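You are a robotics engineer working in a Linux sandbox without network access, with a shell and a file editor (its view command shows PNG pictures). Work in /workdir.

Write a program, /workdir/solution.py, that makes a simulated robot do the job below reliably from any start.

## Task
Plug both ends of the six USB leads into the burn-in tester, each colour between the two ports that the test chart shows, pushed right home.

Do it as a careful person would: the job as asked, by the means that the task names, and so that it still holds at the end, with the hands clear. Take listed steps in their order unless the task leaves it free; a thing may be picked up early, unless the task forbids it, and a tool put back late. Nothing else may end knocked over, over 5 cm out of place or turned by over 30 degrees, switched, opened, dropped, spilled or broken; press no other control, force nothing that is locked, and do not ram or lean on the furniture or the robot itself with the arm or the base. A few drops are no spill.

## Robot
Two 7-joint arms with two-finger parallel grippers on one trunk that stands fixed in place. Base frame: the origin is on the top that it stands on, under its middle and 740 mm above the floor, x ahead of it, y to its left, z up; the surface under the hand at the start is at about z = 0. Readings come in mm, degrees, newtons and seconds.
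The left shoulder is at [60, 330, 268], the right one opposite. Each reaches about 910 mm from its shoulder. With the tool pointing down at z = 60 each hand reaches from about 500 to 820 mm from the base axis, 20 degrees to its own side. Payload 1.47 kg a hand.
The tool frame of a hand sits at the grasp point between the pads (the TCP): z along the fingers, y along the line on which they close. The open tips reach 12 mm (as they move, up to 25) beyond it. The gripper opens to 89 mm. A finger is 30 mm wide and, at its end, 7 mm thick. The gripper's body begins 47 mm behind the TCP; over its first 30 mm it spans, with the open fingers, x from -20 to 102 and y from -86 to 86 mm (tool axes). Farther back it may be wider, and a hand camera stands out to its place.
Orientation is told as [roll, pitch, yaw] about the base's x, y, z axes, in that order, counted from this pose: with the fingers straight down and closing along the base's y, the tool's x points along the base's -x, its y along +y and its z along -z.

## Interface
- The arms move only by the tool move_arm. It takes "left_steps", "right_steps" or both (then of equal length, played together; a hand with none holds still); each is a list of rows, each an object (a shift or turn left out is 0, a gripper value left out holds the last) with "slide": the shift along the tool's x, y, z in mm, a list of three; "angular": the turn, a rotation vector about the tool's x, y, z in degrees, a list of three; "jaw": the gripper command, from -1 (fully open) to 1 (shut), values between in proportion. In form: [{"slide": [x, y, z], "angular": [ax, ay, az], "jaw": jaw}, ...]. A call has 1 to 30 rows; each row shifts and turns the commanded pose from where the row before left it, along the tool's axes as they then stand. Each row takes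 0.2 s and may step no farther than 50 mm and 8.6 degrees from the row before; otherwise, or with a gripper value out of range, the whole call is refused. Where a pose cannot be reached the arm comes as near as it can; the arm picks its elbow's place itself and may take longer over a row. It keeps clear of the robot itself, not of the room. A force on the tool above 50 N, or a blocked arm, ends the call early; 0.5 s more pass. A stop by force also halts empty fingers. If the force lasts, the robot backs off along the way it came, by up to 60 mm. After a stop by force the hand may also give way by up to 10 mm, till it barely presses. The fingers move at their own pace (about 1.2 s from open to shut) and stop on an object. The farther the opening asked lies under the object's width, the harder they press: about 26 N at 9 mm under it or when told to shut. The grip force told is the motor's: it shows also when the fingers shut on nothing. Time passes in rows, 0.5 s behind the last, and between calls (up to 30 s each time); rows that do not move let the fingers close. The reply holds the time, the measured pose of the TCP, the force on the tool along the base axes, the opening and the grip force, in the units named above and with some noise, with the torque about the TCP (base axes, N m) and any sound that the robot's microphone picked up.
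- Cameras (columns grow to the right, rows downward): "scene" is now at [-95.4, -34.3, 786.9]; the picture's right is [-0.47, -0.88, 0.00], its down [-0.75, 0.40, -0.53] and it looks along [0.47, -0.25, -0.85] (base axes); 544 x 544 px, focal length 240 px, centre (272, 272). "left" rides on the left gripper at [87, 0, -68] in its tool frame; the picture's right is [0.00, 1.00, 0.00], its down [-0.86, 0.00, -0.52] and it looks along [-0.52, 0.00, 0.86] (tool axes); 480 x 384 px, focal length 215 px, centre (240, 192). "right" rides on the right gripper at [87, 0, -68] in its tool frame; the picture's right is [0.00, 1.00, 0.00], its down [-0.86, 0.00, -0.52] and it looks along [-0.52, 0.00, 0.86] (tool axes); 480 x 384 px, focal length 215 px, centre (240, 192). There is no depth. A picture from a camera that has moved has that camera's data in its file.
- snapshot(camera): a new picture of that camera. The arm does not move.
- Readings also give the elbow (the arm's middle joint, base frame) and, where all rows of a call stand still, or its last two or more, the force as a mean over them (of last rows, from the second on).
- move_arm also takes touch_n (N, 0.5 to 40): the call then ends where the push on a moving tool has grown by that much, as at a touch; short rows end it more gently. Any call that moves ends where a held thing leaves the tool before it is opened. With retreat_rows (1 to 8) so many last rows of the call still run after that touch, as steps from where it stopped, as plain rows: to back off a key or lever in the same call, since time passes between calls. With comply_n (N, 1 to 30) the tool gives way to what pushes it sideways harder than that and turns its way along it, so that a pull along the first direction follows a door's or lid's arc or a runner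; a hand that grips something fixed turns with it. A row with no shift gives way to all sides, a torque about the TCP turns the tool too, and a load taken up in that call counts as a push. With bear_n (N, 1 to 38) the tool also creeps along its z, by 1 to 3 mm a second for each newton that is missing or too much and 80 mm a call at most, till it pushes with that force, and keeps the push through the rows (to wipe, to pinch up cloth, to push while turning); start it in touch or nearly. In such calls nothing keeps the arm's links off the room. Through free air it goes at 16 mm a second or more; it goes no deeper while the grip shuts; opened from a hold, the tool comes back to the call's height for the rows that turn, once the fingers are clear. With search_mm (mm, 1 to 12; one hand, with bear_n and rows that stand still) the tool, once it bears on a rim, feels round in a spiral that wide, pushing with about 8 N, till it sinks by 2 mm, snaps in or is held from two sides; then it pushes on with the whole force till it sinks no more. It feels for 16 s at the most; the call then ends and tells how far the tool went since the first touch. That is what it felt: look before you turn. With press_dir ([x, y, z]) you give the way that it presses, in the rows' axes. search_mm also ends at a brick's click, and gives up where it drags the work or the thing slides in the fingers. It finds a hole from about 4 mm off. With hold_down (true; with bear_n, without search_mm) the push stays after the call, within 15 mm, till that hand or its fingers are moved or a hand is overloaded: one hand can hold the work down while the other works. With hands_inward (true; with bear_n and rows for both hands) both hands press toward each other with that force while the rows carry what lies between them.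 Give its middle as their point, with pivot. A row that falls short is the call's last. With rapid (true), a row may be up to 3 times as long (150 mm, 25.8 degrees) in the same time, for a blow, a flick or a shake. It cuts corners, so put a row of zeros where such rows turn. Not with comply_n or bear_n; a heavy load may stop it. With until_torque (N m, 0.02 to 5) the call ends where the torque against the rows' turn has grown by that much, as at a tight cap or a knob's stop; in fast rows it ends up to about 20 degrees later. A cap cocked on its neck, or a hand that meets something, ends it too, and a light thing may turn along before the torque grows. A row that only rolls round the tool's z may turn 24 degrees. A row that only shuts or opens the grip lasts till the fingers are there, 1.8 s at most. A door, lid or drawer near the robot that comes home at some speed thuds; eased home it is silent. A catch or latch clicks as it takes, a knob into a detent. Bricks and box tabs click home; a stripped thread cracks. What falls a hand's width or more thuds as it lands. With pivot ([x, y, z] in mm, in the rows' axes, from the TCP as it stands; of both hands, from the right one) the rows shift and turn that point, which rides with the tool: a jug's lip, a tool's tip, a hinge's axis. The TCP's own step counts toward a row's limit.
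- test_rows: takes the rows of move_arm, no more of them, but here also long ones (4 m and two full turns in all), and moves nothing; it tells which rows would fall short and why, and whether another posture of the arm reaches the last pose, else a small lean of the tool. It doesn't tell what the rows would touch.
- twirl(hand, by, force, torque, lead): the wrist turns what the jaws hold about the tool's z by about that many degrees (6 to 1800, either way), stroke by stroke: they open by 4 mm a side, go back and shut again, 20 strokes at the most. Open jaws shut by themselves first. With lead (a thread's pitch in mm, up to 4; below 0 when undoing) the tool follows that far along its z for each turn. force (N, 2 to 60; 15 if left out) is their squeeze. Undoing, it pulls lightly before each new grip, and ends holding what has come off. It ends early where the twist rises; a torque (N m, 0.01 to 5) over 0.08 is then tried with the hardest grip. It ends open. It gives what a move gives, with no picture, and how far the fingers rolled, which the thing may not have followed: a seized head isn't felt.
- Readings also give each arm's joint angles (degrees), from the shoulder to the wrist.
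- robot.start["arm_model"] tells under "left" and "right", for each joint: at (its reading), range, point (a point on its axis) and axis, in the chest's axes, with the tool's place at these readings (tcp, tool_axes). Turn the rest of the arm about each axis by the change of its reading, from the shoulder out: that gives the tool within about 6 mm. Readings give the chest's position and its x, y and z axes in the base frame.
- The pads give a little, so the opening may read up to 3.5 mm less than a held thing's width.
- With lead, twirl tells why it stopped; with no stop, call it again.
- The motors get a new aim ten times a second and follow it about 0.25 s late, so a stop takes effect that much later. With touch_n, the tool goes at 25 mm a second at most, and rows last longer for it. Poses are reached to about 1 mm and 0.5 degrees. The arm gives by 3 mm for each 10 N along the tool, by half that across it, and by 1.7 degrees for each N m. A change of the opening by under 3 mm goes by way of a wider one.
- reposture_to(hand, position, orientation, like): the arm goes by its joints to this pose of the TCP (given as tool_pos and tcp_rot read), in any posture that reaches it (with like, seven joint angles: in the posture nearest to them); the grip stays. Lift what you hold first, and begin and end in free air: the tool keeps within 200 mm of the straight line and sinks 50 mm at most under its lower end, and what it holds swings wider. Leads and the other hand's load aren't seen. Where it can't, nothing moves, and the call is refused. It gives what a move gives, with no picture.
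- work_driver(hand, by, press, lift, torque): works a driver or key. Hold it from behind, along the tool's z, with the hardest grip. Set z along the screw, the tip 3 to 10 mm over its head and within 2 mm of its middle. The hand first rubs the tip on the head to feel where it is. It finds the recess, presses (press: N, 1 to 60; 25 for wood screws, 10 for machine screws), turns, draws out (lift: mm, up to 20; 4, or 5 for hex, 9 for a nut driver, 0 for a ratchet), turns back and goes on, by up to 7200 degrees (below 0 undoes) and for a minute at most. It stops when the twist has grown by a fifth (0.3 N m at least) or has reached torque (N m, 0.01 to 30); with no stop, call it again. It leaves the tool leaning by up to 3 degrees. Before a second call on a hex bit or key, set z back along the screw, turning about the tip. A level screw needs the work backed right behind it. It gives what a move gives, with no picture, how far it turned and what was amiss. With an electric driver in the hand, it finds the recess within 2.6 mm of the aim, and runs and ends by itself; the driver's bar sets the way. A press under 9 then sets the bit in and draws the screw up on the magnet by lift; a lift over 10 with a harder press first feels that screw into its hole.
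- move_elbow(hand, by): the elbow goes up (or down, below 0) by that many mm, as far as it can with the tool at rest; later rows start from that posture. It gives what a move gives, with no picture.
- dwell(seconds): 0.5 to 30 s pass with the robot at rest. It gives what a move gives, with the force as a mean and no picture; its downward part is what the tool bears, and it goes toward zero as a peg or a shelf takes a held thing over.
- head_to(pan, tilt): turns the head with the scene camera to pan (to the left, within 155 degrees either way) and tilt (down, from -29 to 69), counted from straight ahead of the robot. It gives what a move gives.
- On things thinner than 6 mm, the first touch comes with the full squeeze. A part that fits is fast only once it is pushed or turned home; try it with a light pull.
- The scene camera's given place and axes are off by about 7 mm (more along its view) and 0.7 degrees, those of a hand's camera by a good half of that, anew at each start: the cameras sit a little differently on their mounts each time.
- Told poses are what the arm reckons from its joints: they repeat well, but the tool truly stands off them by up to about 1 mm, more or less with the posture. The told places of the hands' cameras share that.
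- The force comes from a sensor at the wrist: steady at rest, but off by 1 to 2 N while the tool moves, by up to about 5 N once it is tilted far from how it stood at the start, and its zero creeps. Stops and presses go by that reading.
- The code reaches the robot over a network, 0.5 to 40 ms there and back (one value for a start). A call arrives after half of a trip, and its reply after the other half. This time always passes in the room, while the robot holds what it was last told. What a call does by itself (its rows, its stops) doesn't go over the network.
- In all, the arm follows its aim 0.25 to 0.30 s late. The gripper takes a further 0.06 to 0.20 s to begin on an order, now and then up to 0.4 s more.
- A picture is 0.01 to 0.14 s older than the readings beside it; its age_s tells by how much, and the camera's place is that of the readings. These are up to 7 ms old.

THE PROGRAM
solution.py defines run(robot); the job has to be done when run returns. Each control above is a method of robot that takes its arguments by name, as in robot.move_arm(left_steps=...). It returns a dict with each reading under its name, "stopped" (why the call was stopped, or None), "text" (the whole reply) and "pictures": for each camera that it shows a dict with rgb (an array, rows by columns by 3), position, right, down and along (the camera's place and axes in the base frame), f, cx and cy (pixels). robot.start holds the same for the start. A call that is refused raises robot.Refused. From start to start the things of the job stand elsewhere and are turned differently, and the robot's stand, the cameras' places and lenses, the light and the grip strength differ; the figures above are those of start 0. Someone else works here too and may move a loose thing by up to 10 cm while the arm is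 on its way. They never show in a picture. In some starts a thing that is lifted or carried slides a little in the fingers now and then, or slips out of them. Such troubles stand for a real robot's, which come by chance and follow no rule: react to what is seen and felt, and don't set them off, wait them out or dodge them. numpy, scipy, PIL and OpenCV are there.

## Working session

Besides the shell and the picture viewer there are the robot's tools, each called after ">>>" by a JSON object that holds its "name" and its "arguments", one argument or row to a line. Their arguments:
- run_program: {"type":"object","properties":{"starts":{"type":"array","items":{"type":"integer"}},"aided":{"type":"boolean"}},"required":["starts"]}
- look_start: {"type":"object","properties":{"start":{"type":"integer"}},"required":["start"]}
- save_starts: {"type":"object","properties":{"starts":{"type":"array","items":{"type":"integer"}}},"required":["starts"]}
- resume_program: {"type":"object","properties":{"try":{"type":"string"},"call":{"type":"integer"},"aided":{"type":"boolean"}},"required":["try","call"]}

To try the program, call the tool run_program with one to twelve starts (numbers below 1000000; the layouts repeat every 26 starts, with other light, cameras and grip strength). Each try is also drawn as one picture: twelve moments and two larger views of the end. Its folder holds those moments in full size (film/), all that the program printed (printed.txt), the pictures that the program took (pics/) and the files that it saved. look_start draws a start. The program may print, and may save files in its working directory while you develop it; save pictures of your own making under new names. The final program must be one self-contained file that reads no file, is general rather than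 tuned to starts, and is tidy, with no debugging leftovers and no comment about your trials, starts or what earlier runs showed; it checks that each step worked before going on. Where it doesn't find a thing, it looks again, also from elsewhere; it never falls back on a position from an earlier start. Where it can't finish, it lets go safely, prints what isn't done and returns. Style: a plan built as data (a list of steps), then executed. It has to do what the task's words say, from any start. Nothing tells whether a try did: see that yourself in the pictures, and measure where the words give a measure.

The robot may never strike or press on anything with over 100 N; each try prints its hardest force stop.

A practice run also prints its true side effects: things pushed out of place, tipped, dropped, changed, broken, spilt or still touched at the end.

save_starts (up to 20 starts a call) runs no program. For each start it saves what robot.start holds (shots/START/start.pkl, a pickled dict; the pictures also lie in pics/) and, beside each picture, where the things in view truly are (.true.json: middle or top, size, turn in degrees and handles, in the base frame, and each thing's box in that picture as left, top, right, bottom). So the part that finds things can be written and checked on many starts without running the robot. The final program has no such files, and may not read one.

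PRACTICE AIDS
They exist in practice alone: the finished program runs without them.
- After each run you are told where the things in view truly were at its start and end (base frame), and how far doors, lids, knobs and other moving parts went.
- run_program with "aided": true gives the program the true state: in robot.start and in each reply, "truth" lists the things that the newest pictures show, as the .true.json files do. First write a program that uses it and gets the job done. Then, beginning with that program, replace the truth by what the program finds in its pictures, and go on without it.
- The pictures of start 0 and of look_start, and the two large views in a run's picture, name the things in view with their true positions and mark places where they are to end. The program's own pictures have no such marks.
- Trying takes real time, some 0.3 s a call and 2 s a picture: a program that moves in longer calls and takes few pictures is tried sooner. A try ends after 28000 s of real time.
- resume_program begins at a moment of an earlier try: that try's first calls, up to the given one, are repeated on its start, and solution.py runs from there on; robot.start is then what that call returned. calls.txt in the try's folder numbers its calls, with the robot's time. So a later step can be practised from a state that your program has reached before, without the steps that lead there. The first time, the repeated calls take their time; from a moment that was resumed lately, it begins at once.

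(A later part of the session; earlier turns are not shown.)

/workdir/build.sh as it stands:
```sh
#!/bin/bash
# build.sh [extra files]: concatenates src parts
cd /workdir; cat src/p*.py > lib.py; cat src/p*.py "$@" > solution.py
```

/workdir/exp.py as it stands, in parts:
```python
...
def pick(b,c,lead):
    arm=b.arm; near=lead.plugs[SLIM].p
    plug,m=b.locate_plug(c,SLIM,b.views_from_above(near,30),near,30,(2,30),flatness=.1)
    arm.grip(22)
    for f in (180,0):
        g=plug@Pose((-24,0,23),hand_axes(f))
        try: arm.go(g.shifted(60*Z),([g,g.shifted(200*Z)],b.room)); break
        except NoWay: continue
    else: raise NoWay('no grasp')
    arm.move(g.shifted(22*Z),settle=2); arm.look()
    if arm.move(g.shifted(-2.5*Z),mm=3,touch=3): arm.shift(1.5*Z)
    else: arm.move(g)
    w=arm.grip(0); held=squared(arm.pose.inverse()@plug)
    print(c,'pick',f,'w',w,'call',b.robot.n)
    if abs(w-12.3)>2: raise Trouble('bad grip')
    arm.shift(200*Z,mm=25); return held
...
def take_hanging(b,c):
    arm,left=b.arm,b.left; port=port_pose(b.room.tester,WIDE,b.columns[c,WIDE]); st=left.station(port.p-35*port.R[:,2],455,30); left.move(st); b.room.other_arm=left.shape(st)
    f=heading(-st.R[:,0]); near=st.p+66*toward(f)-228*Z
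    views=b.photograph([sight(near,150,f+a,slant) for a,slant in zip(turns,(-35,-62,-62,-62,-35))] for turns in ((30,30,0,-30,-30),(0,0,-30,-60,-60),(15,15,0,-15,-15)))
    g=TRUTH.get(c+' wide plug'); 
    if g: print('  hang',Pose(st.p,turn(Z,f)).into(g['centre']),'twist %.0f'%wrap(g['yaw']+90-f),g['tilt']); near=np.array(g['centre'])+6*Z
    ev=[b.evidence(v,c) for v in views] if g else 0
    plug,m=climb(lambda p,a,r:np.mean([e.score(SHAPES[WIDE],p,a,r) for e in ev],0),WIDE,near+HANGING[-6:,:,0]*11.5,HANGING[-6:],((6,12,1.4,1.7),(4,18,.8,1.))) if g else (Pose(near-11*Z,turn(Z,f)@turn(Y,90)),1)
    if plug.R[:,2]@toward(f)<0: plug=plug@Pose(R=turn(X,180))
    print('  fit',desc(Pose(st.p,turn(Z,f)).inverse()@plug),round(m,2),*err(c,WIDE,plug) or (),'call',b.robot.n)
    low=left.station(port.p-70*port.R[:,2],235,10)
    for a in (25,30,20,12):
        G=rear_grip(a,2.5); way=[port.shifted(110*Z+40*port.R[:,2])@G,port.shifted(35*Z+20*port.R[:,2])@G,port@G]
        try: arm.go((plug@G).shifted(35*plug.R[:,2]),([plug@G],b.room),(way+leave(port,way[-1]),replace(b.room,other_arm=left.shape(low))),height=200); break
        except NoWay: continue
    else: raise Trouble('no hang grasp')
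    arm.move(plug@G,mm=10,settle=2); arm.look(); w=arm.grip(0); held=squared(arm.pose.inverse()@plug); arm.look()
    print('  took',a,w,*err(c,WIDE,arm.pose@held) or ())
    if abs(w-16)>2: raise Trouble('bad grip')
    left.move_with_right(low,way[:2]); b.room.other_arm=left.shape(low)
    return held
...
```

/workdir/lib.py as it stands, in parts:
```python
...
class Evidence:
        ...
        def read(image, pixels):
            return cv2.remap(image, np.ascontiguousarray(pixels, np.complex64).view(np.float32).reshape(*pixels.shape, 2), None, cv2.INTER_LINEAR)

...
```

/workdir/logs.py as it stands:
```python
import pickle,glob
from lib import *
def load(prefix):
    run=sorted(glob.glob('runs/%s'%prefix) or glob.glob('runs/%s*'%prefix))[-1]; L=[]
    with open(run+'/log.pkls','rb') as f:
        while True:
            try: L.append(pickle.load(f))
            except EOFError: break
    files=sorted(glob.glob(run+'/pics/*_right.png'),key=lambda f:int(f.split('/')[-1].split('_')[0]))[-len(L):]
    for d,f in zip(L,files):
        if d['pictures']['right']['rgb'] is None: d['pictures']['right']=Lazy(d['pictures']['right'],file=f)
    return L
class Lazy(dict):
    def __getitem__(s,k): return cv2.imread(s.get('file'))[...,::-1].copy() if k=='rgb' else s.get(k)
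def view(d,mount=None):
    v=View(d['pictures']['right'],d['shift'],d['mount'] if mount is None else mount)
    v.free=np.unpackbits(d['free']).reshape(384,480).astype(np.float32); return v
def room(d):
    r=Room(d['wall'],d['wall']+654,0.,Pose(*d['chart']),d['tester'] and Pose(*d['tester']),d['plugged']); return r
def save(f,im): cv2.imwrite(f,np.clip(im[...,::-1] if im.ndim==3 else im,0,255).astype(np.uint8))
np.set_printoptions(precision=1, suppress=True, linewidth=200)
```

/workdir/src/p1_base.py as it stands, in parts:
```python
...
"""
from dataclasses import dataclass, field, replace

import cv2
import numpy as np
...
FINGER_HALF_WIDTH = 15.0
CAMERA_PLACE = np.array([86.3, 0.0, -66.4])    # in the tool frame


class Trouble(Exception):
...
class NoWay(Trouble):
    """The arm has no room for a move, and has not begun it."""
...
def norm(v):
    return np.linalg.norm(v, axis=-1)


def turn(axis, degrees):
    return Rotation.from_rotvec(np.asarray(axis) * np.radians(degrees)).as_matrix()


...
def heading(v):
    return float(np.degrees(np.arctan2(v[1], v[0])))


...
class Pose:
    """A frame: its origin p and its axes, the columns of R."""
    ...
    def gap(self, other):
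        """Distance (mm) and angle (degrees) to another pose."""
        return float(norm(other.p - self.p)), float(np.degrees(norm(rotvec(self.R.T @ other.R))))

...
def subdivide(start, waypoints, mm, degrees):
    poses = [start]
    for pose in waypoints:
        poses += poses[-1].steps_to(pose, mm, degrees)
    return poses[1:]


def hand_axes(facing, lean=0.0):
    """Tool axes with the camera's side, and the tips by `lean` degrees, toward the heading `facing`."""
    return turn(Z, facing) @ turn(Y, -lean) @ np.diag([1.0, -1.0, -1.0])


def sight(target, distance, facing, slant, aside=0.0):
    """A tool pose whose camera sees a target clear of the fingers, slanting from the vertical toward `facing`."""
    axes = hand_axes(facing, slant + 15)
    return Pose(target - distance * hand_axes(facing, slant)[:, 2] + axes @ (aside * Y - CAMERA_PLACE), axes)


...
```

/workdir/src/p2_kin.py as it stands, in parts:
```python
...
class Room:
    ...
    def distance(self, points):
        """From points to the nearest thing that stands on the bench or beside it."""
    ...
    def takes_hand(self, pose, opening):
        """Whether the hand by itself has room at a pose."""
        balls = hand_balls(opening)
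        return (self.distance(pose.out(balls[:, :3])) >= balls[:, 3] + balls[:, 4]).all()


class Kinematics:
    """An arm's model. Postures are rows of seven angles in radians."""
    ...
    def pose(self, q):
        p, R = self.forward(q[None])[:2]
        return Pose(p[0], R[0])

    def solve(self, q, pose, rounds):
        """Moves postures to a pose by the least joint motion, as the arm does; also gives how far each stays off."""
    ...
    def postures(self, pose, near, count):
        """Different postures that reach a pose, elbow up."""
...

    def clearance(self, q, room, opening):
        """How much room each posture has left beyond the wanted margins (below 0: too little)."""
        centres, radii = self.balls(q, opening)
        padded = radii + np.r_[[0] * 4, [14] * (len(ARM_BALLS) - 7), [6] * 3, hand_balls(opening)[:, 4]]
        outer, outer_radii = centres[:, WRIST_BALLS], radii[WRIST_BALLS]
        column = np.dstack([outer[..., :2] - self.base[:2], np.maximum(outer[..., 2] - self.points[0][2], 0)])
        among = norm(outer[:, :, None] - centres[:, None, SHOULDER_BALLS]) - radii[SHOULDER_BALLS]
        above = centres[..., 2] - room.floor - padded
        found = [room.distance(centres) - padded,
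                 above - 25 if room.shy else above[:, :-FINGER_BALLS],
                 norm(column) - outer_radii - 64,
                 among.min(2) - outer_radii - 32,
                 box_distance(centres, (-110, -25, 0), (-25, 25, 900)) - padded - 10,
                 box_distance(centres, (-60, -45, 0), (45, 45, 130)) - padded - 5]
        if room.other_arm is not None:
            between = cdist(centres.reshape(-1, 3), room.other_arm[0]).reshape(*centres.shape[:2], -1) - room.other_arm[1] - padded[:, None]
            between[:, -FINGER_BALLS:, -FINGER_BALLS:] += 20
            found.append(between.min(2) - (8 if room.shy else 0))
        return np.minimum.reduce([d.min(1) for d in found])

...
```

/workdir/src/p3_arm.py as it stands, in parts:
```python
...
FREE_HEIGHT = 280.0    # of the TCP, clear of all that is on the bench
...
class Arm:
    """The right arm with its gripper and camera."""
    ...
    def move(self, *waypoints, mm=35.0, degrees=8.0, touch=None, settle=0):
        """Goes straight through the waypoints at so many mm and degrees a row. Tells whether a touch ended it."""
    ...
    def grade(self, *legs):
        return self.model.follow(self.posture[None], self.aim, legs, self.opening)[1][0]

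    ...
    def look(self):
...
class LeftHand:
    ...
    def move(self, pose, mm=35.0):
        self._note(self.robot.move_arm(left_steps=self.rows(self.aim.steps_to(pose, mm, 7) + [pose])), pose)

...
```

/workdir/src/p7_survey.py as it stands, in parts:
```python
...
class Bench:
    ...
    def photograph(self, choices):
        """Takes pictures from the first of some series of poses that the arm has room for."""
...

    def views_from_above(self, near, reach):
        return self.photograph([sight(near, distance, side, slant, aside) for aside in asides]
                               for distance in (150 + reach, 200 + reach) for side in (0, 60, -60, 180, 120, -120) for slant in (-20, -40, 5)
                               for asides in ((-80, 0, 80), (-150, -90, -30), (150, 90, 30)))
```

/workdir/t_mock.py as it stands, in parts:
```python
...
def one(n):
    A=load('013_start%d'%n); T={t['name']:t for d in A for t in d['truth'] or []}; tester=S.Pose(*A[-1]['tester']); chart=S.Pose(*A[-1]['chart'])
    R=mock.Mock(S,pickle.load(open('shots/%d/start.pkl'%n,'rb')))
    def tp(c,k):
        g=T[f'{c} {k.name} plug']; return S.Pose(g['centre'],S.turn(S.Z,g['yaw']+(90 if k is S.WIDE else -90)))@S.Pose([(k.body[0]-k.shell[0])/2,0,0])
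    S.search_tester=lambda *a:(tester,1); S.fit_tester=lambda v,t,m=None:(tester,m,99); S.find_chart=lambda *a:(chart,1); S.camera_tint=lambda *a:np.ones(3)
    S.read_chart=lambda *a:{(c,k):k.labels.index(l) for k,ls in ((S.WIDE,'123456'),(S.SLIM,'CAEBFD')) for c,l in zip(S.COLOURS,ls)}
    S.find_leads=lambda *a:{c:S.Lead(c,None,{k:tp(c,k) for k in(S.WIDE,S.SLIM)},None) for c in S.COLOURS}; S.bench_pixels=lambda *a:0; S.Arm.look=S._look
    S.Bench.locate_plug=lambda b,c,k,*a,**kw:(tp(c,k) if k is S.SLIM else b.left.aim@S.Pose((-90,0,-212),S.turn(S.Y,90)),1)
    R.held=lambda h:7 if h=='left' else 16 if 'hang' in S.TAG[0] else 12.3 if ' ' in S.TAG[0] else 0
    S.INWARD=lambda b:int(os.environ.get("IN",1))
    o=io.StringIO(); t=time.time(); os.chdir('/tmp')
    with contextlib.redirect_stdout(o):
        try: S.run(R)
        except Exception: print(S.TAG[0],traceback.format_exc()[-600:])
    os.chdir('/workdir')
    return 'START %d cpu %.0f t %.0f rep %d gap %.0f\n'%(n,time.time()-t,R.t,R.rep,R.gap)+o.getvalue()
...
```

```bash
cd /workdir && cat > why.py <<'E'
import numpy as np
def terms(S,K,q,room,opening):
    import inspect,textwrap
    if not hasattr(S,'_cl'):
        src=textwrap.dedent(inspect.getsource(S.Kinematics.clearance)).replace('return np.minimum.reduce([d.min(1) for d in found])','return found').replace('def clearance','def _cl'); exec(src,S.__dict__)
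    F=S._cl(K,q,room,opening); names=['room','floor','column','self','pole','polefoot','other']
    M=np.array([d.min(1) for d in F]); return M.min(0),['%s%d'%(names[k],F[k][i].argmin()) for i,k in enumerate(M.argmin(0))]
def why(S,arm,pose,legs):
    K=arm.model; q=K.postures(pose,arm.posture,400); start=pose
    if not len(q): return 'no posture at %s'%pose.p
    g=np.full(len(q),99.); w=['']*len(q)
    for li,(ps,room) in enumerate([([pose],S.replace(arm.room,shy=True)),*legs]):
        for start in S.subdivide(start,ps,30,8):
            q1,miss=K.solve(q,start,2); c,nm=terms(S,K,q1,room,arm.opening); sl=np.degrees(np.minimum(q1-K.limits[0],K.limits[1]-q1))
            for v,n in ((30-15*miss,['miss']*len(q)),(38-np.degrees(np.abs(q1-q).max(1)),['jump']*len(q)),(sl.min(1)-4,['J%d'%(j+1) for j in sl.argmin(1)]),(c,nm)):
                for i in np.flatnonzero((v<g)&(g>-3)): g[i]=v[i]; w[i]='%s leg%d %s q%s'%(n[i],li,start.p.round(),np.degrees(q1[i]).round())
            q=q1
    i=np.argmax(g); return '%.0f %s'%(g[i],w[i])
def hook(S):
    if hasattr(S,'_go'): return
    S._go=S.Arm.go
    def go(arm,pose,*legs,**k):
        try: return S._go(arm,pose,*legs,**k)
        except S.NoWay as e:
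            if ' ' in S.TAG[0]: print('   WHY',S.TAG[0],e,why(S,arm,pose,legs))
            raise
    S.Arm.go=go
E
sed -i 's/    o=io.StringIO()/    if os.environ.get("WHY"): import why; why.hook(S)\n    o=io.StringIO()/; s/print(S.TAG\[0\],traceback.format_exc()\[-600:\])/print("CRASH",S.TAG[0],traceback.format_exc()[-int(os.environ.get("TB",60)):])/' t_mock.py
export OMP_NUM_THREADS=1 OPENBLAS_NUM_THREADS=1; WHY=1 python t_mock.py 2 7 10 1 | grep -v "insert\|  give\|  fit\|   z\|pick 180\|took 25\|back " | sed 's/\. /  /g; s/  */ /g'
```

```text
START 2 cpu 4 t 211 rep 15 gap 13
SURVEY 50
 WHY white pick the arm cannot get there -2 self5 leg1 [ 114 -160 115.] q[ 13 -21 41 155 -156 -47 -146.]
 WHY white hang the arm cannot get there -3 other13 leg1 [ 454 -206 316.] q[ 83 31 -71 87 -2 109 -52.]
 WHY yellow pick the arm cannot get there -52 room9 leg0 [ 128 -285 115.] q[ 65 -40 -23 170 167 -52 -124.]
 WHY yellow pick the arm cannot get there -7 room9 leg1 [ 128 -235 115.] q[ 87 -32 -28 164 166 -48 -108.]
 WHY yellow pick no room for the hand -42 room30 leg0 [ 128 -515 115.] q[-72 -52 9 176 3 58 -69.]
 WHY yellow pick the arm cannot get there -2 self4 leg1 [ 182 -369 56.] q[ 13 -18 -23 167 166 -30 -166.]
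 WHY yellow pick the arm cannot get there -40 column18 leg0 [ 182 -369 87.] q[ 20 -27 -26 167 162 -40 22.]
 NOWAY yellow no grasp
 WHY green pick the arm cannot get there -4 pole12 leg0 [266 84 87.] q[-43 -45 100 125 54 60 23.]
 WHY green pick the arm cannot get there -13 pole7 leg0 [266 84 87.] q[ -74 -63 104 96 -116 -75 14.]
 NOWAY green no grasp
 WHY red hang the arm cannot get there -3 other13 leg1 [476 -68 317.] q[ 73 30 -49 72 4 107 -46.]
 WHY red hang the arm cannot get there -3 other13 leg1 [472 -66 317.] q[ 54 32 -32 62 9 116 -16.]
 WHY red hang the arm cannot get there -3 other11 leg1 [480 -59 316.] q[ 18 46 49 44 -37 133 -7.]
CRASH red hang oom for the camera")
solution.NoWay: no room for the camera


START 7 cpu 8 t 216 rep 18 gap 13
SURVEY 50
 WHY white hang the arm cannot get there -3 other12 leg1 [ 448 -221 315.] q[ 24 21 5 80 -20 123 -25.]
 WHY yellow pick the arm cannot get there -45 room9 leg0 [ 162 -284 115.] q[ 72 -36 -35 165 159 -51 -123.]
 WHY yellow pick the arm cannot get there -4 room9 leg1 [ 162 -234 115.] q[ 93 -30 -41 160 160 -49 -109.]
 WHY yellow pick no room for the hand -36 room30 leg0 [ 162 -514 115.] q[-41 -47 -18 172 -21 58 -42.]
 WHY yellow pick no room for the hand -4 room33 leg0 [ 202 -284 118.] q[-25 -44 38 165 25 81 -12.]
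 WHY yellow pick the arm cannot get there -3 J7 leg1 [ 202 -274 118.] q[ 32 4 -21 144 -173 -57 -174.]
 WHY yellow pick no room for the hand -36 room30 leg0 [ 202 -514 118.] q[-88 -33 51 157 8 64 -51.]
 WHY yellow pick the arm cannot get there no posture at [ 118.4 -284 91.4]
 WHY yellow pick the arm cannot get there -7 self4 leg0 [ 118 -214 91.] q[ 92 -22 18 169 160 -40 -55.]
 WHY yellow pick no room for the hand -62 room16 leg0 [ 118 -514 91.] q[ -4 -59 -66 161 132 -50 152.]
 WHY yellow pick the arm cannot get there -76 self5 leg0 [ 108 -350 115.] q[ 32 -52 -13 177 165 -59 153.]
 WHY yellow pick the arm cannot get there no posture at [ 47.5 -315.1 114.5]
 WHY yellow pick the arm cannot get there -4 room16 leg0 [ 307 -465 115.] q[ 47 12 -77 134 -171 -44 83.]
 WHY yellow pick the arm cannot get there -22 column22 leg0 [ 128 -316 118.] q[ 113 -29 -57 164 155 -62 -157.]
 WHY yellow pick the arm cannot get there -42 column28 leg0 [ 67 -281 118.] q[ 29 -17 32 164 -170 -57 170.]
 WHY yellow pick no room for the hand -26 room26 leg0 [ 327 -431 118.] q[-69 -41 66 156 17 53 -83.]
 WHY yellow pick the arm cannot get there -33 column12 leg0 [ 86 -388 91.] q[-16 -46 -59 170 153 -54 77.]
 WHY yellow pick the arm cannot get there -60 column19 leg0 [ 26 -353 91.] q[-56 -37 -54 172 153 -56 41.]
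 WHY yellow pick no room for the hand -86 room17 leg0 [ 285 -503 91.] q[ 10 -35 -65 160 -18 45 -95.]
 WHY yellow pick the arm cannot get there -3 J4 leg1 [ 224 -311 115.] q[ -7 -66 11 180 15 69 51.]
 WHY yellow pick no room for the hand -27 room23 leg0 [ 307 -263 115.] q[-34 -46 48 164 43 62 39.]
 WHY yellow pick the arm cannot get there -39 self5 leg0 [ 47 -413 115.] q[ -41 -43 -28 171 157 -56 -167.]
 WHY yellow pick no room for the hand -14 room23 leg0 [ 266 -332 118.] q[-21 -29 3 163 19 67 31.]
 WHY yellow pick no room for the hand -42 room27 leg0 [ 327 -297 118.] q[-57 -25 48 152 39 70 24.]
 WHY yellow pick no room for the hand -49 room17 leg0 [ 67 -447 118.] q[-29 -63 -47 169 -35 94 21.]
 WHY yellow pick the arm cannot get there -3 J5 leg1 [ 202 -273 91.] q[ -3 -19 54 160 174 -38 -67.]
 WHY yellow pick no room for the hand -10 room25 leg0 [ 285 -225 91.] q[ 57 5 -8 143 152 -42 -48.]
 WHY yellow pick the arm cannot get there no posture at [ 25.6 -374.9 91.4]
 WHY yellow pick the arm cannot get there -4 room11 leg0 [ 223 -444 115.] q[ 8 -22 -37 154 163 -41 -15.]
 WHY yellow pick no room for the hand -36 room23 leg0 [ 223 -514 115.] q[-93 -54 46 169 47 61 94.]
 WHY yellow pick the arm cannot get there -3 J5 leg1 [ 223 -304 115.] q[ -4 -26 10 160 -174 -40 1.]
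 WHY yellow pick the arm cannot get there -9 self4 leg0 [ 183 -444 118.] q[-11 -54 -42 169 155 -40 -28.]
 WHY yellow pick no room for the hand -36 room23 leg0 [ 183 -514 118.] q[-113 -66 38 177 61 79 62.]
 WHY yellow pick the arm cannot get there -4 self4 leg0 [ 183 -214 118.] q[ 55 -31 29 167 163 -38 94.]
 WHY yellow pick the arm cannot get there -4 J7 leg1 [ 267 -364 91.] q[ -5 -22 -2 161 -3 60 175.]
 WHY yellow pick no room for the hand -36 room23 leg0 [ 267 -514 91.] q[-104 -32 72 151 21 58 127.]
 WHY yellow pick the arm cannot get there -3 room9 leg0 [ 267 -214 91.] q[ 61 -22 -40 158 -6 58 -150.]
 WHY yellow pick the arm cannot get there -47 column12 leg0 [ 138 -430 115.] q[ -77 -37 15 168 -167 -45 -14.]
 WHY yellow pick the arm cannot get there -26 column19 leg0 [ 78 -465 115.] q[-43 -39 -26 167 158 -46 11.]
 WHY yellow pick no room for the hand -40 room35 leg0 [ 338 -315 115.] q[105 -24 -83 140 141 -49 110.]
 WHY yellow pick the arm cannot get there no posture at [ 118.5 -395.8 118.2]
 WHY yellow pick the arm cannot get there no posture at [ 57.9 -430.8 118.2]
 WHY yellow pick no room for the hand -20 room30 leg0 [ 318 -281 118.] q[ -19 -53 58 170 25 46 -112.]
 WHY yellow pick the arm cannot get there -51 room17 leg0 [ 160 -468 91.] q[ -23 -38 -37 167 -20 66 -158.]
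 WHY yellow pick no room for the hand -86 room17 leg0 [ 100 -503 91.] q[ -22 -46 -54 165 -37 75 -160.]
 WHY yellow pick no room for the hand -27 room32 leg0 [ 359 -353 91.] q[ 39 -14 -53 150 5 52 -135.]
 WHY yellow pick the arm cannot get there -3 self0 leg1 [ 254 -365 115.] q[-34 -60 24 177 29 63 85.]
 WHY yellow pick the arm cannot get there -3 J5 leg1 [ 312 -398 115.] q[ 11 -2 -32 139 -174 -42 -85.]
 WHY yellow pick the arm cannot get there -74 self5 leg0 [ 78 -263 115.] q[107 -56 -7 177 169 -55 49.]
 WHY yellow pick the arm cannot get there -14 room17 leg0 [ 257 -412 118.] q[-11 -53 -42 174 -10 55 87.]
 WHY yellow pick no room for the hand -49 room17 leg0 [ 318 -447 118.] q[ 8 -37 -53 162 -6 46 87.]
 WHY yellow pick the arm cannot get there no posture at [ 57.9 -297.2 118.2]
 WHY yellow pick no room for the hand -27 room20 leg0 [ 299 -340 91.] q[-14 12 33 137 154 -51 -22.]
 WHY yellow pick no room for the hand -30 room20 leg0 [ 359 -375 91.] q[ -3 19 12 124 155 -53 -33.]
 WHY yellow pick the arm cannot get there -30 column11 leg0 [ 100 -225 91.] q[ 27 -66 48 176 37 86 153.]
 WHY yellow pick the arm cannot get there -3 J5 leg1 [ 216 -364 27.] q[ -50 -4 36 161 -174 -22 160.]
 WHY yellow pick the arm cannot get there -7 column18 leg0 [ 216 -364 87.] q[ 36 -22 -37 161 159 -39 18.]
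 NOWAY yellow no grasp
 WHY green hang the arm cannot get there -3 other13 leg1 [ 450 -147 316.] q[ 78 33 -61 79 -0 114 -48.]
 WHY green hang the arm cannot get there -3 other12 leg1 [ 455 -153 316.] q[ 36 29 -14 66 -0 126 -11.]
 WHY green hang the arm cannot get there -3 other13 leg1 [ 438 -165 317.] q[ 93 38 -90 90 19 109 -47.]
CRASH green hang oom for the camera")
solution.NoWay: no room for the camera


START 10 cpu 16 t 515 rep 52 gap 9
SURVEY 63
 WHY yellow pick the arm cannot get there -47 self5 leg0 [ 123 -299 115.] q[ 48 -40 -16 171 171 -52 -138.]
 WHY yellow pick the arm cannot get there -4 self5 leg0 [ 123 -229 115.] q[ 37 -27 7 164 -171 -47 -143.]
 WHY yellow pick no room for the hand -53 room30 leg0 [ 123 -529 115.] q[-53 -49 -18 173 -21 58 -53.]
 WHY yellow pick the arm cannot get there -4 self4 leg1 [ 177 -381 57.] q[ 17 -20 -30 168 161 -31 -170.]
 WHY yellow pick the arm cannot get there -32 column18 leg0 [ 177 -381 87.] q[ 26 -31 -33 167 155 -42 20.]
 NOWAY yellow no grasp
 WHY green pick the arm cannot get there -1 room23 leg1 [227 53 27.] q[-59 -22 128 138 33 32 36.]
 WHY green pick the arm cannot get there -1 room30 leg1 [227 53 27.] q[ 13 21 51 138 -32 32 -97.]
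 NOWAY green no grasp
 WHY black pick no room for the hand -37 room25 leg0 [ 266 -284 115.] q[ -82 -41 72 150 -136 -60 135.]
 WHY black pick no room for the hand -37 room32 leg0 [ 266 -214 115.] q[-16 -48 46 165 38 64 -3.]
 WHY black pick no room for the hand -37 room30 leg0 [ 266 -514 115.] q[-81 -34 44 160 25 52 -59.]
 WHY black pick no room for the hand -35 room23 leg0 [ 306 -284 118.] q[-46 -20 53 147 17 72 -8.]
 WHY black pick no room for the hand -49 room27 leg0 [ 306 -214 118.] q[ 78 -17 -58 145 -5 68 27.]
 WHY black pick no room for the hand -37 room30 leg0 [ 306 -514 118.] q[-107 -18 77 140 5 66 -37.]
 WHY black pick the arm cannot get there -21 self4 leg0 [ 222 -284 91.] q[ 25 -37 11 172 170 -28 -137.]
 WHY black pick no room for the hand -12 room25 leg0 [ 222 -214 91.] q[ 77 -21 -4 168 141 -33 -74.]
 WHY black pick no room for the hand -37 room30 leg0 [ 222 -514 91.] q[ -91 -50 40 176 62 55 -103.]
 WHY black pick the arm cannot get there -8 room33 leg1 [ 305 -404 115.] q[ 7 -0 -18 139 173 -44 114.]
 WHY black pick the arm cannot get there -28 self5 leg0 [ 152 -315 115.] q[ 38 -34 -11 168 169 -50 156.]
 WHY black pick the arm cannot get there -3 room15 leg0 [ 411 -465 115.] q[ 27 -9 -46 144 -17 44 -66.]
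 WHY black pick no room for the hand -12 room33 leg0 [ 232 -316 118.] q[ 68 4 -42 145 166 -55 156.]
 WHY black pick the arm cannot get there -3 self0 leg0 [ 171 -281 118.] q[ -5 -65 50 171 26 86 -53.]
 WHY black pick the arm cannot get there -3 room9 leg1 [ 397 -411 118.] q[-107 15 108 141 -39 65 -34.]
 WHY black pick the arm cannot get there -39 room16 leg0 [ 190 -388 91.] q[ -10 -17 -47 161 -171 -40 58.]
 WHY black pick the arm cannot get there -56 column9 leg0 [ 130 -353 91.] q[ -57 -25 -19 173 -171 -45 39.]
 WHY black pick no room for the hand -87 room17 leg0 [ 389 -503 91.] q[ 45 -21 -83 147 -1 38 -97.]
 WHY black pick no room for the hand -36 room23 leg0 [ 351 -298 115.] q[-39 -31 45 158 33 53 39.]
 WHY black pick no room for the hand -38 room42 leg0 [ 411 -263 115.] q[-11 -10 20 147 12 45 60.]
 WHY black pick the arm cannot get there -3 J5 leg1 [ 229 -368 115.] q[ 17 -16 -30 153 174 -44 -127.]
 WHY black pick no room for the hand -7 room36 leg0 [ 371 -332 118.] q[-13 -8 0 144 21 62 35.]
 WHY black pick no room for the hand -5 room42 leg0 [ 431 -297 118.] q[-16 2 10 134 23 61 40.]
 WHY black pick no room for the hand -50 room17 leg0 [ 171 -447 118.] q[-22 -37 -31 164 -12 74 22.]
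 WHY black pick no room for the hand -62 room23 leg0 [ 329 -260 91.] q[-16 -35 51 168 11 36 80.]
 WHY black pick no room for the hand -61 room35 leg0 [ 389 -225 91.] q[-23 -15 51 155 -15 35 100.]
 WHY black pick the arm cannot get there no posture at [ 129.6 -375.1 91.4]
 WHY black pick the arm cannot get there -3 J7 leg1 [ 327 -311 115.] q[ -9 -37 16 170 14 42 174.]
 WHY black pick no room for the hand -37 room23 leg0 [ 327 -514 115.] q[-42 -21 7 159 9 38 137.]
 WHY black pick no room for the hand -52 room35 leg0 [ 327 -214 115.] q[ 33 -29 -9 165 -10 39 -148.]
 WHY black pick the arm cannot get there -11 room11 leg0 [ 287 -444 118.] q[ 5 -29 -39 157 170 -25 -26.]
 WHY black pick no room for the hand -37 room23 leg0 [ 287 -514 118.] q[-26 -42 -30 176 -0 25 128.]
 WHY black pick no room for the hand -19 room42 leg0 [ 287 -214 118.] q[ 23 -21 27 158 158 -26 67.]
 WHY black pick the arm cannot get there -3 J7 leg1 [ 371 -391 91.] q[ 41 -1 -51 141 -5 60 174.]
 WHY black pick no room for the hand -37 room23 leg0 [ 371 -514 91.] q[ 54 75 -94 128 57 90 107.]
 WHY black pick no room for the hand -64 room27 leg0 [ 371 -214 91.] q[-113 -63 101 113 -124 -86 -37.]
 WHY black pick the arm cannot get there -3 J5 leg1 [ 312 -390 115.] q[ -73 -9 59 142 -174 -40 42.]
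 WHY black pick the arm cannot get there 3 room11 leg1 [ 182 -465 115.] q[ 2 -28 -33 159 154 -43 50.]
 WHY black pick no room for the hand -37 room25 leg0 [ 442 -315 115.] q[-21 20 34 114 159 -49 85.]
 WHY black pick the arm cannot get there -3 self4 leg0 [ 223 -396 118.] q[ 21 -29 6 171 146 -42 113.]
 WHY black pick the arm cannot get there -51 self4 leg0 [ 162 -431 118.] q[-25 -55 13 177 170 -40 51.]
 WHY black pick no room for the hand -59 room25 leg0 [ 422 -281 118.] q[ -5 18 39 127 132 -52 128.]
 WHY black pick no room for the hand -52 room17 leg0 [ 264 -468 91.] q[ -16 -16 -24 156 1 58 -159.]
 WHY black pick no room for the hand -87 room17 leg0 [ 204 -503 91.] q[ -8 -26 -47 158 -16 62 -158.]
 WHY black pick the arm cannot get there -0 room25 leg1 [ 412 -383 91.] q[ 64 15 -81 137 32 61 -160.]
 WHY black hang the arm cannot get there -3 other13 leg1 [ 444 -239 316.] q[ 95 34 -91 97 6 102 -60.]
 WHY blue pick the arm cannot get there -3 self5 leg0 [ 205 -353 115.] q[ -50 -22 33 157 -166 -47 151.]
 WHY blue pick the arm cannot get there -16 room9 leg0 [ 205 -283 115.] q[ 71 -25 -43 157 161 -48 -134.]
 WHY blue pick no room for the hand -106 room30 leg0 [ 205 -583 115.] q[-33 -25 -26 159 -20 49 -43.]
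 WHY blue pick the arm cannot get there -3 room15 leg1 [ 245 -460 118.] q[-14 -20 -11 155 -15 69 -15.]
 WHY blue pick no room for the hand -36 room26 leg0 [ 245 -283 118.] q[-54 -51 62 156 37 87 -27.]
 WHY blue pick no room for the hand -106 room30 leg0 [ 245 -583 118.] q[-58 -6 15 143 -17 63 -33.]
 WHY blue pick the arm cannot get there no posture at [ 161.4 -353 91.4]
 WHY blue pick the arm cannot get there no posture at [ 161.4 -283 91.4]
 WHY blue pick no room for the hand -106 room30 leg0 [ 161 -583 91.] q[-32 -45 -62 170 -31 38 -61.]
 WHY blue pick the arm cannot get there -5 self5 leg0 [ 151 -419 115.] q[-11 -30 -13 165 164 -46 109.]
 WHY blue pick the arm cannot get there -73 self5 leg0 [ 90 -384 115.] q[-21 -52 -6 177 169 -56 102.]
 WHY blue pick no room for the hand -30 room30 leg0 [ 350 -534 115.] q[ 72 42 -105 147 45 55 -127.]

START 1 cpu 14 t 437 rep 45 gap 13
SURVEY 42
 WHY white hang the arm cannot get there -2 other12 leg1 [ 448 -304 315.] q[-25 19 55 92 -35 120 -26.]
 WHY yellow pick no room for the hand -29 room25 leg0 [ 277 -411 115.] q[-105 26 101 143 147 -53 -159.]
 WHY yellow pick no room for the hand -37 room32 leg0 [ 277 -341 115.] q[ 24 -45 -31 169 -25 60 17.]
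 WHY yellow pick no room for the hand -64 room30 leg0 [ 277 -641 115.] q[-18 -6 -35 142 -10 46 -46.]
 WHY yellow pick no room for the hand -26 room23 leg0 [ 317 -411 118.] q[ 20 27 -40 118 -171 -65 154.]
 WHY yellow pick no room for the hand -41 room32 leg0 [ 317 -341 118.] q[ 15 -11 -17 146 -4 69 1.]
 WHY yellow pick no room for the hand -64 room30 leg0 [ 317 -641 118.] q[-52 10 10 123 -20 68 -30.]
 WHY yellow pick the arm cannot get there -3 J7 leg1 [ 233 -545 91.] q[ 32 -57 -72 154 118 -48 -174.]
 WHY yellow pick the arm cannot get there -21 self4 leg0 [ 233 -341 91.] q[ -17 -38 -0 172 -168 -27 153.]
 WHY yellow pick no room for the hand -64 room30 leg0 [ 233 -641 91.] q[-41 -12 -27 157 28 29 -92.]
 WHY green pick the arm cannot get there -3 J5 leg1 [114 -57 115.] q[ 7 9 72 134 174 -44 -97.]
 WHY red pick the arm cannot get there -3 self5 leg1 [ 144 -149 115.] q[-20 67 113 157 123 -74 -42.]
 WHY red pick the arm cannot get there -0 self5 leg1 [ 198 -171 113.] q[ -36 -37 64 153 -138 -53 165.]
 WHY red pick the arm cannot get there -1 self4 leg1 [ 198 -171 57.] q[-39 19 101 154 146 -35 82.]
 NOWAY red no grasp
 WHY black pick the arm cannot get there -2 room30 leg1 [ 205 -579 115.] q[-12 -33 -47 158 -34 55 -31.]
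 WHY black pick no room for the hand -2 room26 leg0 [ 205 -349 115.] q[ 65 -36 -51 160 148 -54 -138.]
 WHY black pick no room for the hand -72 room30 leg0 [ 205 -649 115.] q[-97 -13 34 149 4 44 -67.]
 WHY black pick no room for the hand -13 room26 leg0 [ 244 -419 118.] q[ 100 -32 -103 136 147 -69 -157.]
 WHY black pick no room for the hand -51 room26 leg0 [ 244 -349 118.] q[ 106 -54 -88 141 139 -77 -125.]
 WHY black pick no room for the hand -72 room30 leg0 [ 244 -649 118.] q[ -2 4 -48 133 -18 62 -39.]
 WHY black pick the arm cannot get there -28 self4 leg0 [ 161 -419 91.] q[ -79 -31 -13 174 -158 -38 72.]
 WHY black pick the arm cannot get there no posture at [ 160.8 -349.3 91.4]
 WHY black pick no room for the hand -72 room30 leg0 [ 161 -649 91.] q[ -77 -12 -4 157 33 37 -108.]
 WHY black hang the arm cannot get there -3 other7 leg1 [ 474 -343 315.] q[ 34 27 -33 77 -12 120 -36.]
 WHY black hang the arm cannot get there -3 other11 leg1 [ 476 -345 315.] q[-10 29 25 71 -22 129 -15.]
 WHY black hang the arm cannot get there -3 other11 leg1 [ 472 -340 315.] q[ 27 21 -19 82 -19 118 -36.]
CRASH black hang oom for the camera")
solution.NoWay: no room for the camera
```

```bash
cd /workdir && python - <<'E'
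s=open('src/p7_survey.py').read()
a=s.index('    def views_from_above')
s=s[:a]+'''    def views_of(self, target, distance, slants, count, height=FREE_HEIGHT):
        """Pictures of a place from several directions, at these angles from the vertical."""
        arm, shy, outward = self.arm, replace(self.room, shy=True), heading(target - self.arm.model.base)
        choices, views, taken = [], [], []
        for slant, side in product(slants, range(0, 360, 30)):
            direction = turn(Z, outward + side) @ turn(Y, slant) @ Z
            if self.room.distance(target + np.outer(np.arange(20, distance, 10), direction)).min() < 5:
                continue
            for far, facing, lean in product((1, 1.3), (0, -35, 35, -70, 70), (0, -15, 15, -30)):
                axes = hand_axes(outward + facing, lean)
                right, down, along = -direction @ axes @ CAMERA_AXES
                pose = Pose(target + far * distance * direction - axes @ CAMERA_PLACE, axes)
                if abs(right) < 0.7 * along and -0.6 * along < down < 0.4 * abs(right) - 0.12 * along and shy.takes_hand(pose, arm.opening):
                    choices.append((pose, direction, 40 * far + abs(facing) / 10))

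        def merit(choice):
            pose, direction, cost = choice
            return min([50] + [60 * norm(direction - other) for other in taken]) - cost - np.dot(arm.aim.gap(pose), (0.02, 0.1))

        while choices and len(views) < count:
            choices.sort(key=merit, reverse=True)
            chosen = next((choice for choice in choices[:40] if arm.grade(([choice[0]], shy)) >= 3), None)
            try:
                if chosen:
                    arm.move(chosen[0], mm=48, settle=2)
                else:
                    chosen = choices[0]
                    arm.go(chosen[0], height=height, least=3)
            except NoWay:
                choices = [choice for choice in choices if norm(choice[0].p - chosen[0].p) > 25]
                continue
            views.append(arm.look())
            taken.append(chosen[1])
            choices = [choice for choice in choices if norm(choice[1] - chosen[1]) > 0.25]
        if len(views) < 2:
            raise NoWay("no room for the camera")
        return views


'''
open('src/p7_survey.py','w').write(s)
s=open('src/p1_base.py').read()
s=s.replace("import dataclass, field, replace\n","import dataclass, field, replace\nfrom itertools import product\n")
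s=s.replace("# in the tool frame\n","# in the tool frame\nCAMERA_AXES = np.array([[0.0, -0.857, -0.515], [1.0, 0.0, 0.0], [0.0, -0.515, 0.857]])\n",1)
open('src/p1_base.py','w').write(s)
s=open('exp.py').read()
s=s.replace("b.views_from_above(near,30)","b.views_of(near,170,(12,30),3)")
a=s.index("    views=b.photograph([sight(near,150"); e=s.index("\n",a)
s=s[:a]+"""    oa=b.room.other_arm; b.room.other_arm=(np.r_[oa[0],near+np.outer(np.arange(-20,220,15),Z)],np.r_[oa[1],[12]*16])
    views=b.views_of(near,140,(30,45,60),5,200); b.room.other_arm=oa"""+s[e:]
open('exp.py','w').write(s)
E
./build.sh harness.py exp.py; export OMP_NUM_THREADS=1 OPENBLAS_NUM_THREADS=1; python t_mock.py 2 7 10 1 11 | grep  "START\|NOWAY\|CRASH\|TOUCH\|solution"; IN=0 python t_mock.py 1 | grep  "START\|NOWAY\|CRASH\|TOUCH\|solution"
```

```text
START 2 cpu 50 t 368 rep 44 gap 1
  NOWAY yellow no grasp
  NOWAY green no grasp
  NOWAY black no grasp
  NOWAY blue no grasp
START 7 cpu 57 t 661 rep 72 gap -1
  NOWAY yellow no grasp
  ARMS TOUCH -1 (np.int64(42), np.int64(23)) red back
START 10 cpu 49 t 558 rep 64 gap 9
  NOWAY yellow no grasp
  NOWAY green no grasp
START 1 cpu 41 t 518 rep 48 gap 12
  NOWAY red no grasp
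  NOWAY blue no grasp
START 11 cpu 1 t 73 rep 8 gap 99
CRASH over )
START 1 cpu 61 t 644 rep 92 gap 8
CRASH black hang ^^^^^^^^^^^^^^^^^^^^^^^^^^^
solution.Trouble: no hang grasp
```

>>> {"name": "run_program", "arguments": {
  "starts": [1,7,10],
  "aided": true
}}

```text
start 1: the program crashed; ended at 145 s after 106 calls; force stops 0; side effects: lt white c is still touched; picture: runs/019_start1/film.png
truly, at the start (base frame, mm): red usb lead middle [319.0, -153.0, 2.0]; red wide plug middle [460.0, -132.0, 4.0], turned -81.0 degrees; red slim plug middle [182.0, -174.0, 4.0], turned -81.0 degrees; yellow usb lead middle [454.0, -509.0, 2.0]; yellow wide plug middle [594.0, -532.0, 4.0], turned -100.0 degrees; yellow slim plug middle [315.0, -492.0, 4.0], turned -94.0 degrees; green usb lead middle [286.0, -76.0, 2.0]; green wide plug middle [424.0, -41.0, 4.0], turned -76.0 degrees; green slim plug middle [151.0, -109.0, 4.0], turned -76.0 degrees; blue usb lead middle [445.0, -587.0, 2.0]; blue wide plug middle [587.0, -574.0, 4.0], turned -84.0 degrees; blue slim plug middle [306.0, -601.0, 4.0], turned -84.0 degrees; white usb lead middle [396.0, -109.0, 2.0]; white wide plug middle [539.0, -106.0, 4.0], turned -89.0 degrees; white slim plug middle [257.0, -112.0, 4.0], turned -89.0 degrees; black usb lead middle [376.0, -458.0, 2.0]
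truly, at the end (base frame, mm): red usb lead middle [319.0, -153.0, 2.0]; red wide plug middle [460.0, -132.0, 4.0], turned -81.0 degrees; red slim plug middle [182.0, -174.0, 4.0], turned -81.0 degrees; yellow usb lead middle [454.0, -509.0, 2.0]; yellow wide plug middle [594.0, -532.0, 4.0], turned -100.0 degrees; yellow slim plug middle [315.0, -492.0, 4.0], turned -94.0 degrees; green usb lead middle [286.0, -76.0, 2.0]; green wide plug middle [424.0, -41.0, 4.0], turned -76.0 degrees; green slim plug middle [151.0, -109.0, 4.0], turned -76.0 degrees; blue usb lead middle [445.0, -587.0, 2.0]; blue wide plug middle [587.0, -574.0, 4.0], turned -84.0 degrees; blue slim plug middle [306.0, -601.0, 4.0], turned -84.0 degrees; white usb lead middle [422.0, -328.0, 374.0]; white wide plug middle [427.0, -326.0, 232.0], turned -52.0 degrees; white slim plug middle [378.0, -349.0, 458.0], turned -65.0 degrees; black usb lead middle [376.0, -458.0, 2.0]
  REPOSTURE off [-16. -50.   3. 161.   4. -21. -91.] [-37. -49.   4. 157. -48. -27. -42.]
SURVEY 42
white pick 180 w 12.5 call 58
  give err [0.7 0.2 2.1] dtilt 0 6.7 call 68
  hang [  59.6    0.8 -223. ] twist 13 3
  fit [  59.6    0.2 -231.1] head -135 dip 87 zhead 15 0.21 err [-2.6  0.3 -0.3] dtilt -0 call 87
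Traceback (most recent call last):
  File "solution.py", line 1403, in run
    TAG[0]=c+' hang'; held=take_hanging(b,c)
                           ~~~~~~~~~~~~^^^^^
  File "solution.py", line 1357, in take_hanging
    else: raise Trouble('no hang grasp')
          ^^^^^^^^^^^^^^^^^^^^^^^^^^^^^^
<run_path>.Trouble: no hang grasp

start 7: the program crashed; ended at 116 s after 78 calls; force stops 0; side effects: lt white c is still touched; picture: runs/019_start7/film.png
truly, at the start (base frame, mm): red usb lead middle [326.0, -18.0, 2.0]; red wide plug middle [467.0, -5.0, 4.0], turned -88.0 degrees; red slim plug middle [186.0, -27.0, 4.0], turned -88.0 degrees; yellow usb lead middle [337.0, -379.0, 4.0]; yellow wide plug middle [476.0, -407.0, 4.0], turned -100.0 degrees; yellow slim plug middle [200.0, -364.0, 4.0], turned -90.0 degrees; green usb lead middle [256.0, 25.0, 2.0]; green wide plug middle [392.0, 65.0, 4.0], turned -73.0 degrees; green slim plug middle [122.0, -16.0, 4.0], turned -73.0 degrees; blue usb lead middle [449.0, -468.0, 2.0]; blue wide plug middle [591.0, -463.0, 4.0], turned -88.0 degrees; blue slim plug middle [310.0, -472.0, 4.0], turned -88.0 degrees; white usb lead middle [369.0, -24.0, 3.0]; white wide plug middle [506.0, -57.0, 4.0], turned -97.0 degrees; white slim plug middle [237.0, 19.0, 6.0], turned -109.0 degrees; black usb lead middle [391.0, -381.0, 2.0]
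truly, at the end (base frame, mm): red usb lead middle [325.0, -16.0, 2.0]; red wide plug middle [467.0, -5.0, 4.0], turned -88.0 degrees; red slim plug middle [186.0, -27.0, 4.0], turned -88.0 degrees; yellow usb lead middle [337.0, -379.0, 4.0]; yellow wide plug middle [476.0, -407.0, 4.0], turned -100.0 degrees; green usb lead middle [256.0, 25.0, 2.0]; green wide plug middle [392.0, 65.0, 4.0], turned -73.0 degrees; green slim plug middle [122.0, -16.0, 4.0], turned -73.0 degrees; blue usb lead middle [449.0, -468.0, 2.0]; blue wide plug middle [591.0, -463.0, 4.0], turned -88.0 degrees; white usb lead middle [428.0, -243.0, 375.0]; white wide plug middle [432.0, -240.0, 233.0], turned -63.0 degrees; black usb lead middle [391.0, -381.0, 2.0]; black wide plug middle [529.0, -346.0, 4.0], turned -79.0 degrees; burn-in tester middle [394.0, -215.0, 25.0], turned -100.0 degrees
  REPOSTURE off [-16. -50.   3. 161.   4. -21. -91.] [-37. -49.   4. 157. -48. -27. -42.]
SURVEY 50
white pick 180 w 12.9 call 63
  give err [ 0.6 -0.6  1.8] dtilt 5 7.0 call 75
  STOP 116 reposture_to stopped (right hand): the arm was blocked (forearm on something outside); the commanded pose is now the measured one [475.6, -138.7, 654.5] [57, -37, -11, 125, 73, -19, -93] [0.0, -0.3, -0.1]
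  REPOSTURE off [ -4. -54.  -8. 128.  27.  50. -31.] [ 57. -37. -11. 125.  73. -19. -93.]
Traceback (most recent call last):
  File "solution.py", line 1403, in run
    TAG[0]=c+' hang'; held=take_hanging(b,c)
                           ~~~~~~~~~~~~^^^^^
  File "solution.py", line 1345, in take_hanging
    views=b.views_of(near,140,(30,45,60),5,200); b.room.other_arm=oa
  File "solution.py", line 1230, in views_of
    arm.go(chosen[0], height=height, least=3)
    ~~~~~~^^^^^^^^^^^^^^^^^^^^^^^^^^^^^^^^^^^
  File "solution.py", line 558, in go
    self.take_posture(plan[1])
    ~~~~~~~~~~~~~~~~~^^^^^^^^^
  File "solution.py", line 515, in take_posture
    raise Trouble(f"the arm was stopped ({stopped})")
<run_path>.Trouble: the arm was stopped (stopped (right hand): the arm was blocked (forearm on something outside); the commanded pose is now the measured one)

start 10: the program crashed; ended at 172 s after 126 calls; force stops 0; side effects: lt white c is still touched; picture: runs/019_start10/film.png
truly, at the start (base frame, mm): red usb lead middle [326.0, -16.0, 2.0]; red wide plug middle [468.0, -19.0, 4.0], turned -88.0 degrees; red slim plug middle [189.0, 4.0, 4.0], turned -101.0 degrees; yellow usb lead middle [300.0, -389.0, 2.0]; yellow wide plug middle [442.0, -397.0, 4.0], turned -94.0 degrees; green usb lead middle [350.0, 65.0, 2.0]; green wide plug middle [492.0, 79.0, 4.0], turned -84.0 degrees; green slim plug middle [211.0, 51.0, 4.0], turned -84.0 degrees; blue usb lead middle [382.0, -434.0, 2.0]; blue wide plug middle [525.0, -435.0, 4.0], turned -90.0 degrees; white usb lead middle [393.0, -6.0, 3.0]; white wide plug middle [535.0, 1.0, 4.0], turned -90.0 degrees; white slim plug middle [258.0, -35.0, 4.0], turned -71.0 degrees; black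 usb lead middle [443.0, -379.0, 2.0]; black wide plug middle [584.0, -394.0, 4.0], turned -96.0 degrees; black slim plug middle [304.0, -365.0, 4.0], turned -96.0 degrees
truly, at the end (base frame, mm): red usb lead middle [326.0, -17.0, 2.0]; red wide plug middle [467.0, -19.0, 4.0], turned -86.0 degrees; red slim plug middle [189.0, 4.0, 4.0], turned -101.0 degrees; yellow usb lead middle [300.0, -389.0, 2.0]; yellow wide plug middle [442.0, -397.0, 4.0], turned -94.0 degrees; yellow slim plug middle [161.0, -380.0, 4.0], turned -94.0 degrees; green usb lead middle [350.0, 65.0, 2.0]; green slim plug middle [211.0, 51.0, 4.0], turned -84.0 degrees; blue usb lead middle [382.0, -434.0, 2.0]; blue wide plug middle [525.0, -435.0, 4.0], turned -90.0 degrees; blue slim plug middle [243.0, -433.0, 4.0], turned -90.0 degrees; white usb lead middle [396.0, -218.0, 184.0]; white wide plug middle [393.0, -222.0, 57.0], turned -57.0 degrees; white slim plug middle [341.0, -259.0, 237.0], turned -65.0 degrees; black usb lead middle [443.0, -379.0, 2.0]; black wide plug middle [584.0, -394.0, 4.0], turned -96.0 degrees
  REPOSTURE off [-16. -50.   3. 161.   4. -21. -91.] [  13.  -47.   -2.  155.   57.  -32. -144.]
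SURVEY 63
white pick 180 w 12.2 call 76
  give err [0.1 0.6 0.7] dtilt -1 7.1 call 86
  hang [  58.9   -0.5 -222. ] twist 12 3
  fit [  60.1   -0.1 -227.4] head -102 dip 87 zhead 13 0.32 err [ 0.2 -0.4 -1.4] dtilt -0 call 108
  took 25 16.0 err [ 0.2 -1.  -0.7] dtilt -1
  insert wide 3.3 3.3 10.0 ['snap'] off [0.2 0.5] err [ 0.4 -0.4 -0.4] dtilt 0 F [ 0.3 -0.8 -0.2] call 123
Traceback (most recent call last):
  File "solution.py", line 1404, in run
    TAG[0]=c+' wide'; insert(b,c,WIDE,held)
                      ~~~~~~^^^^^^^^^^^^^^^
  File "solution.py", line 1376, in insert
    arm.move(*leave(port,arm.aim),mm=20,settle=1); arm.look(); arm.aim=arm.pose
    ~~~~~~~~^^^^^^^^^^^^^^^^^^^^^^^^^^^^^^^^^^^^^
  File "solution.py", line 470, in move
    raise Trouble(f"the arm fell short of its way ({stopped or 'out of reach'})")
<run_path>.Trouble: the arm fell short of its way (out of reach)
```

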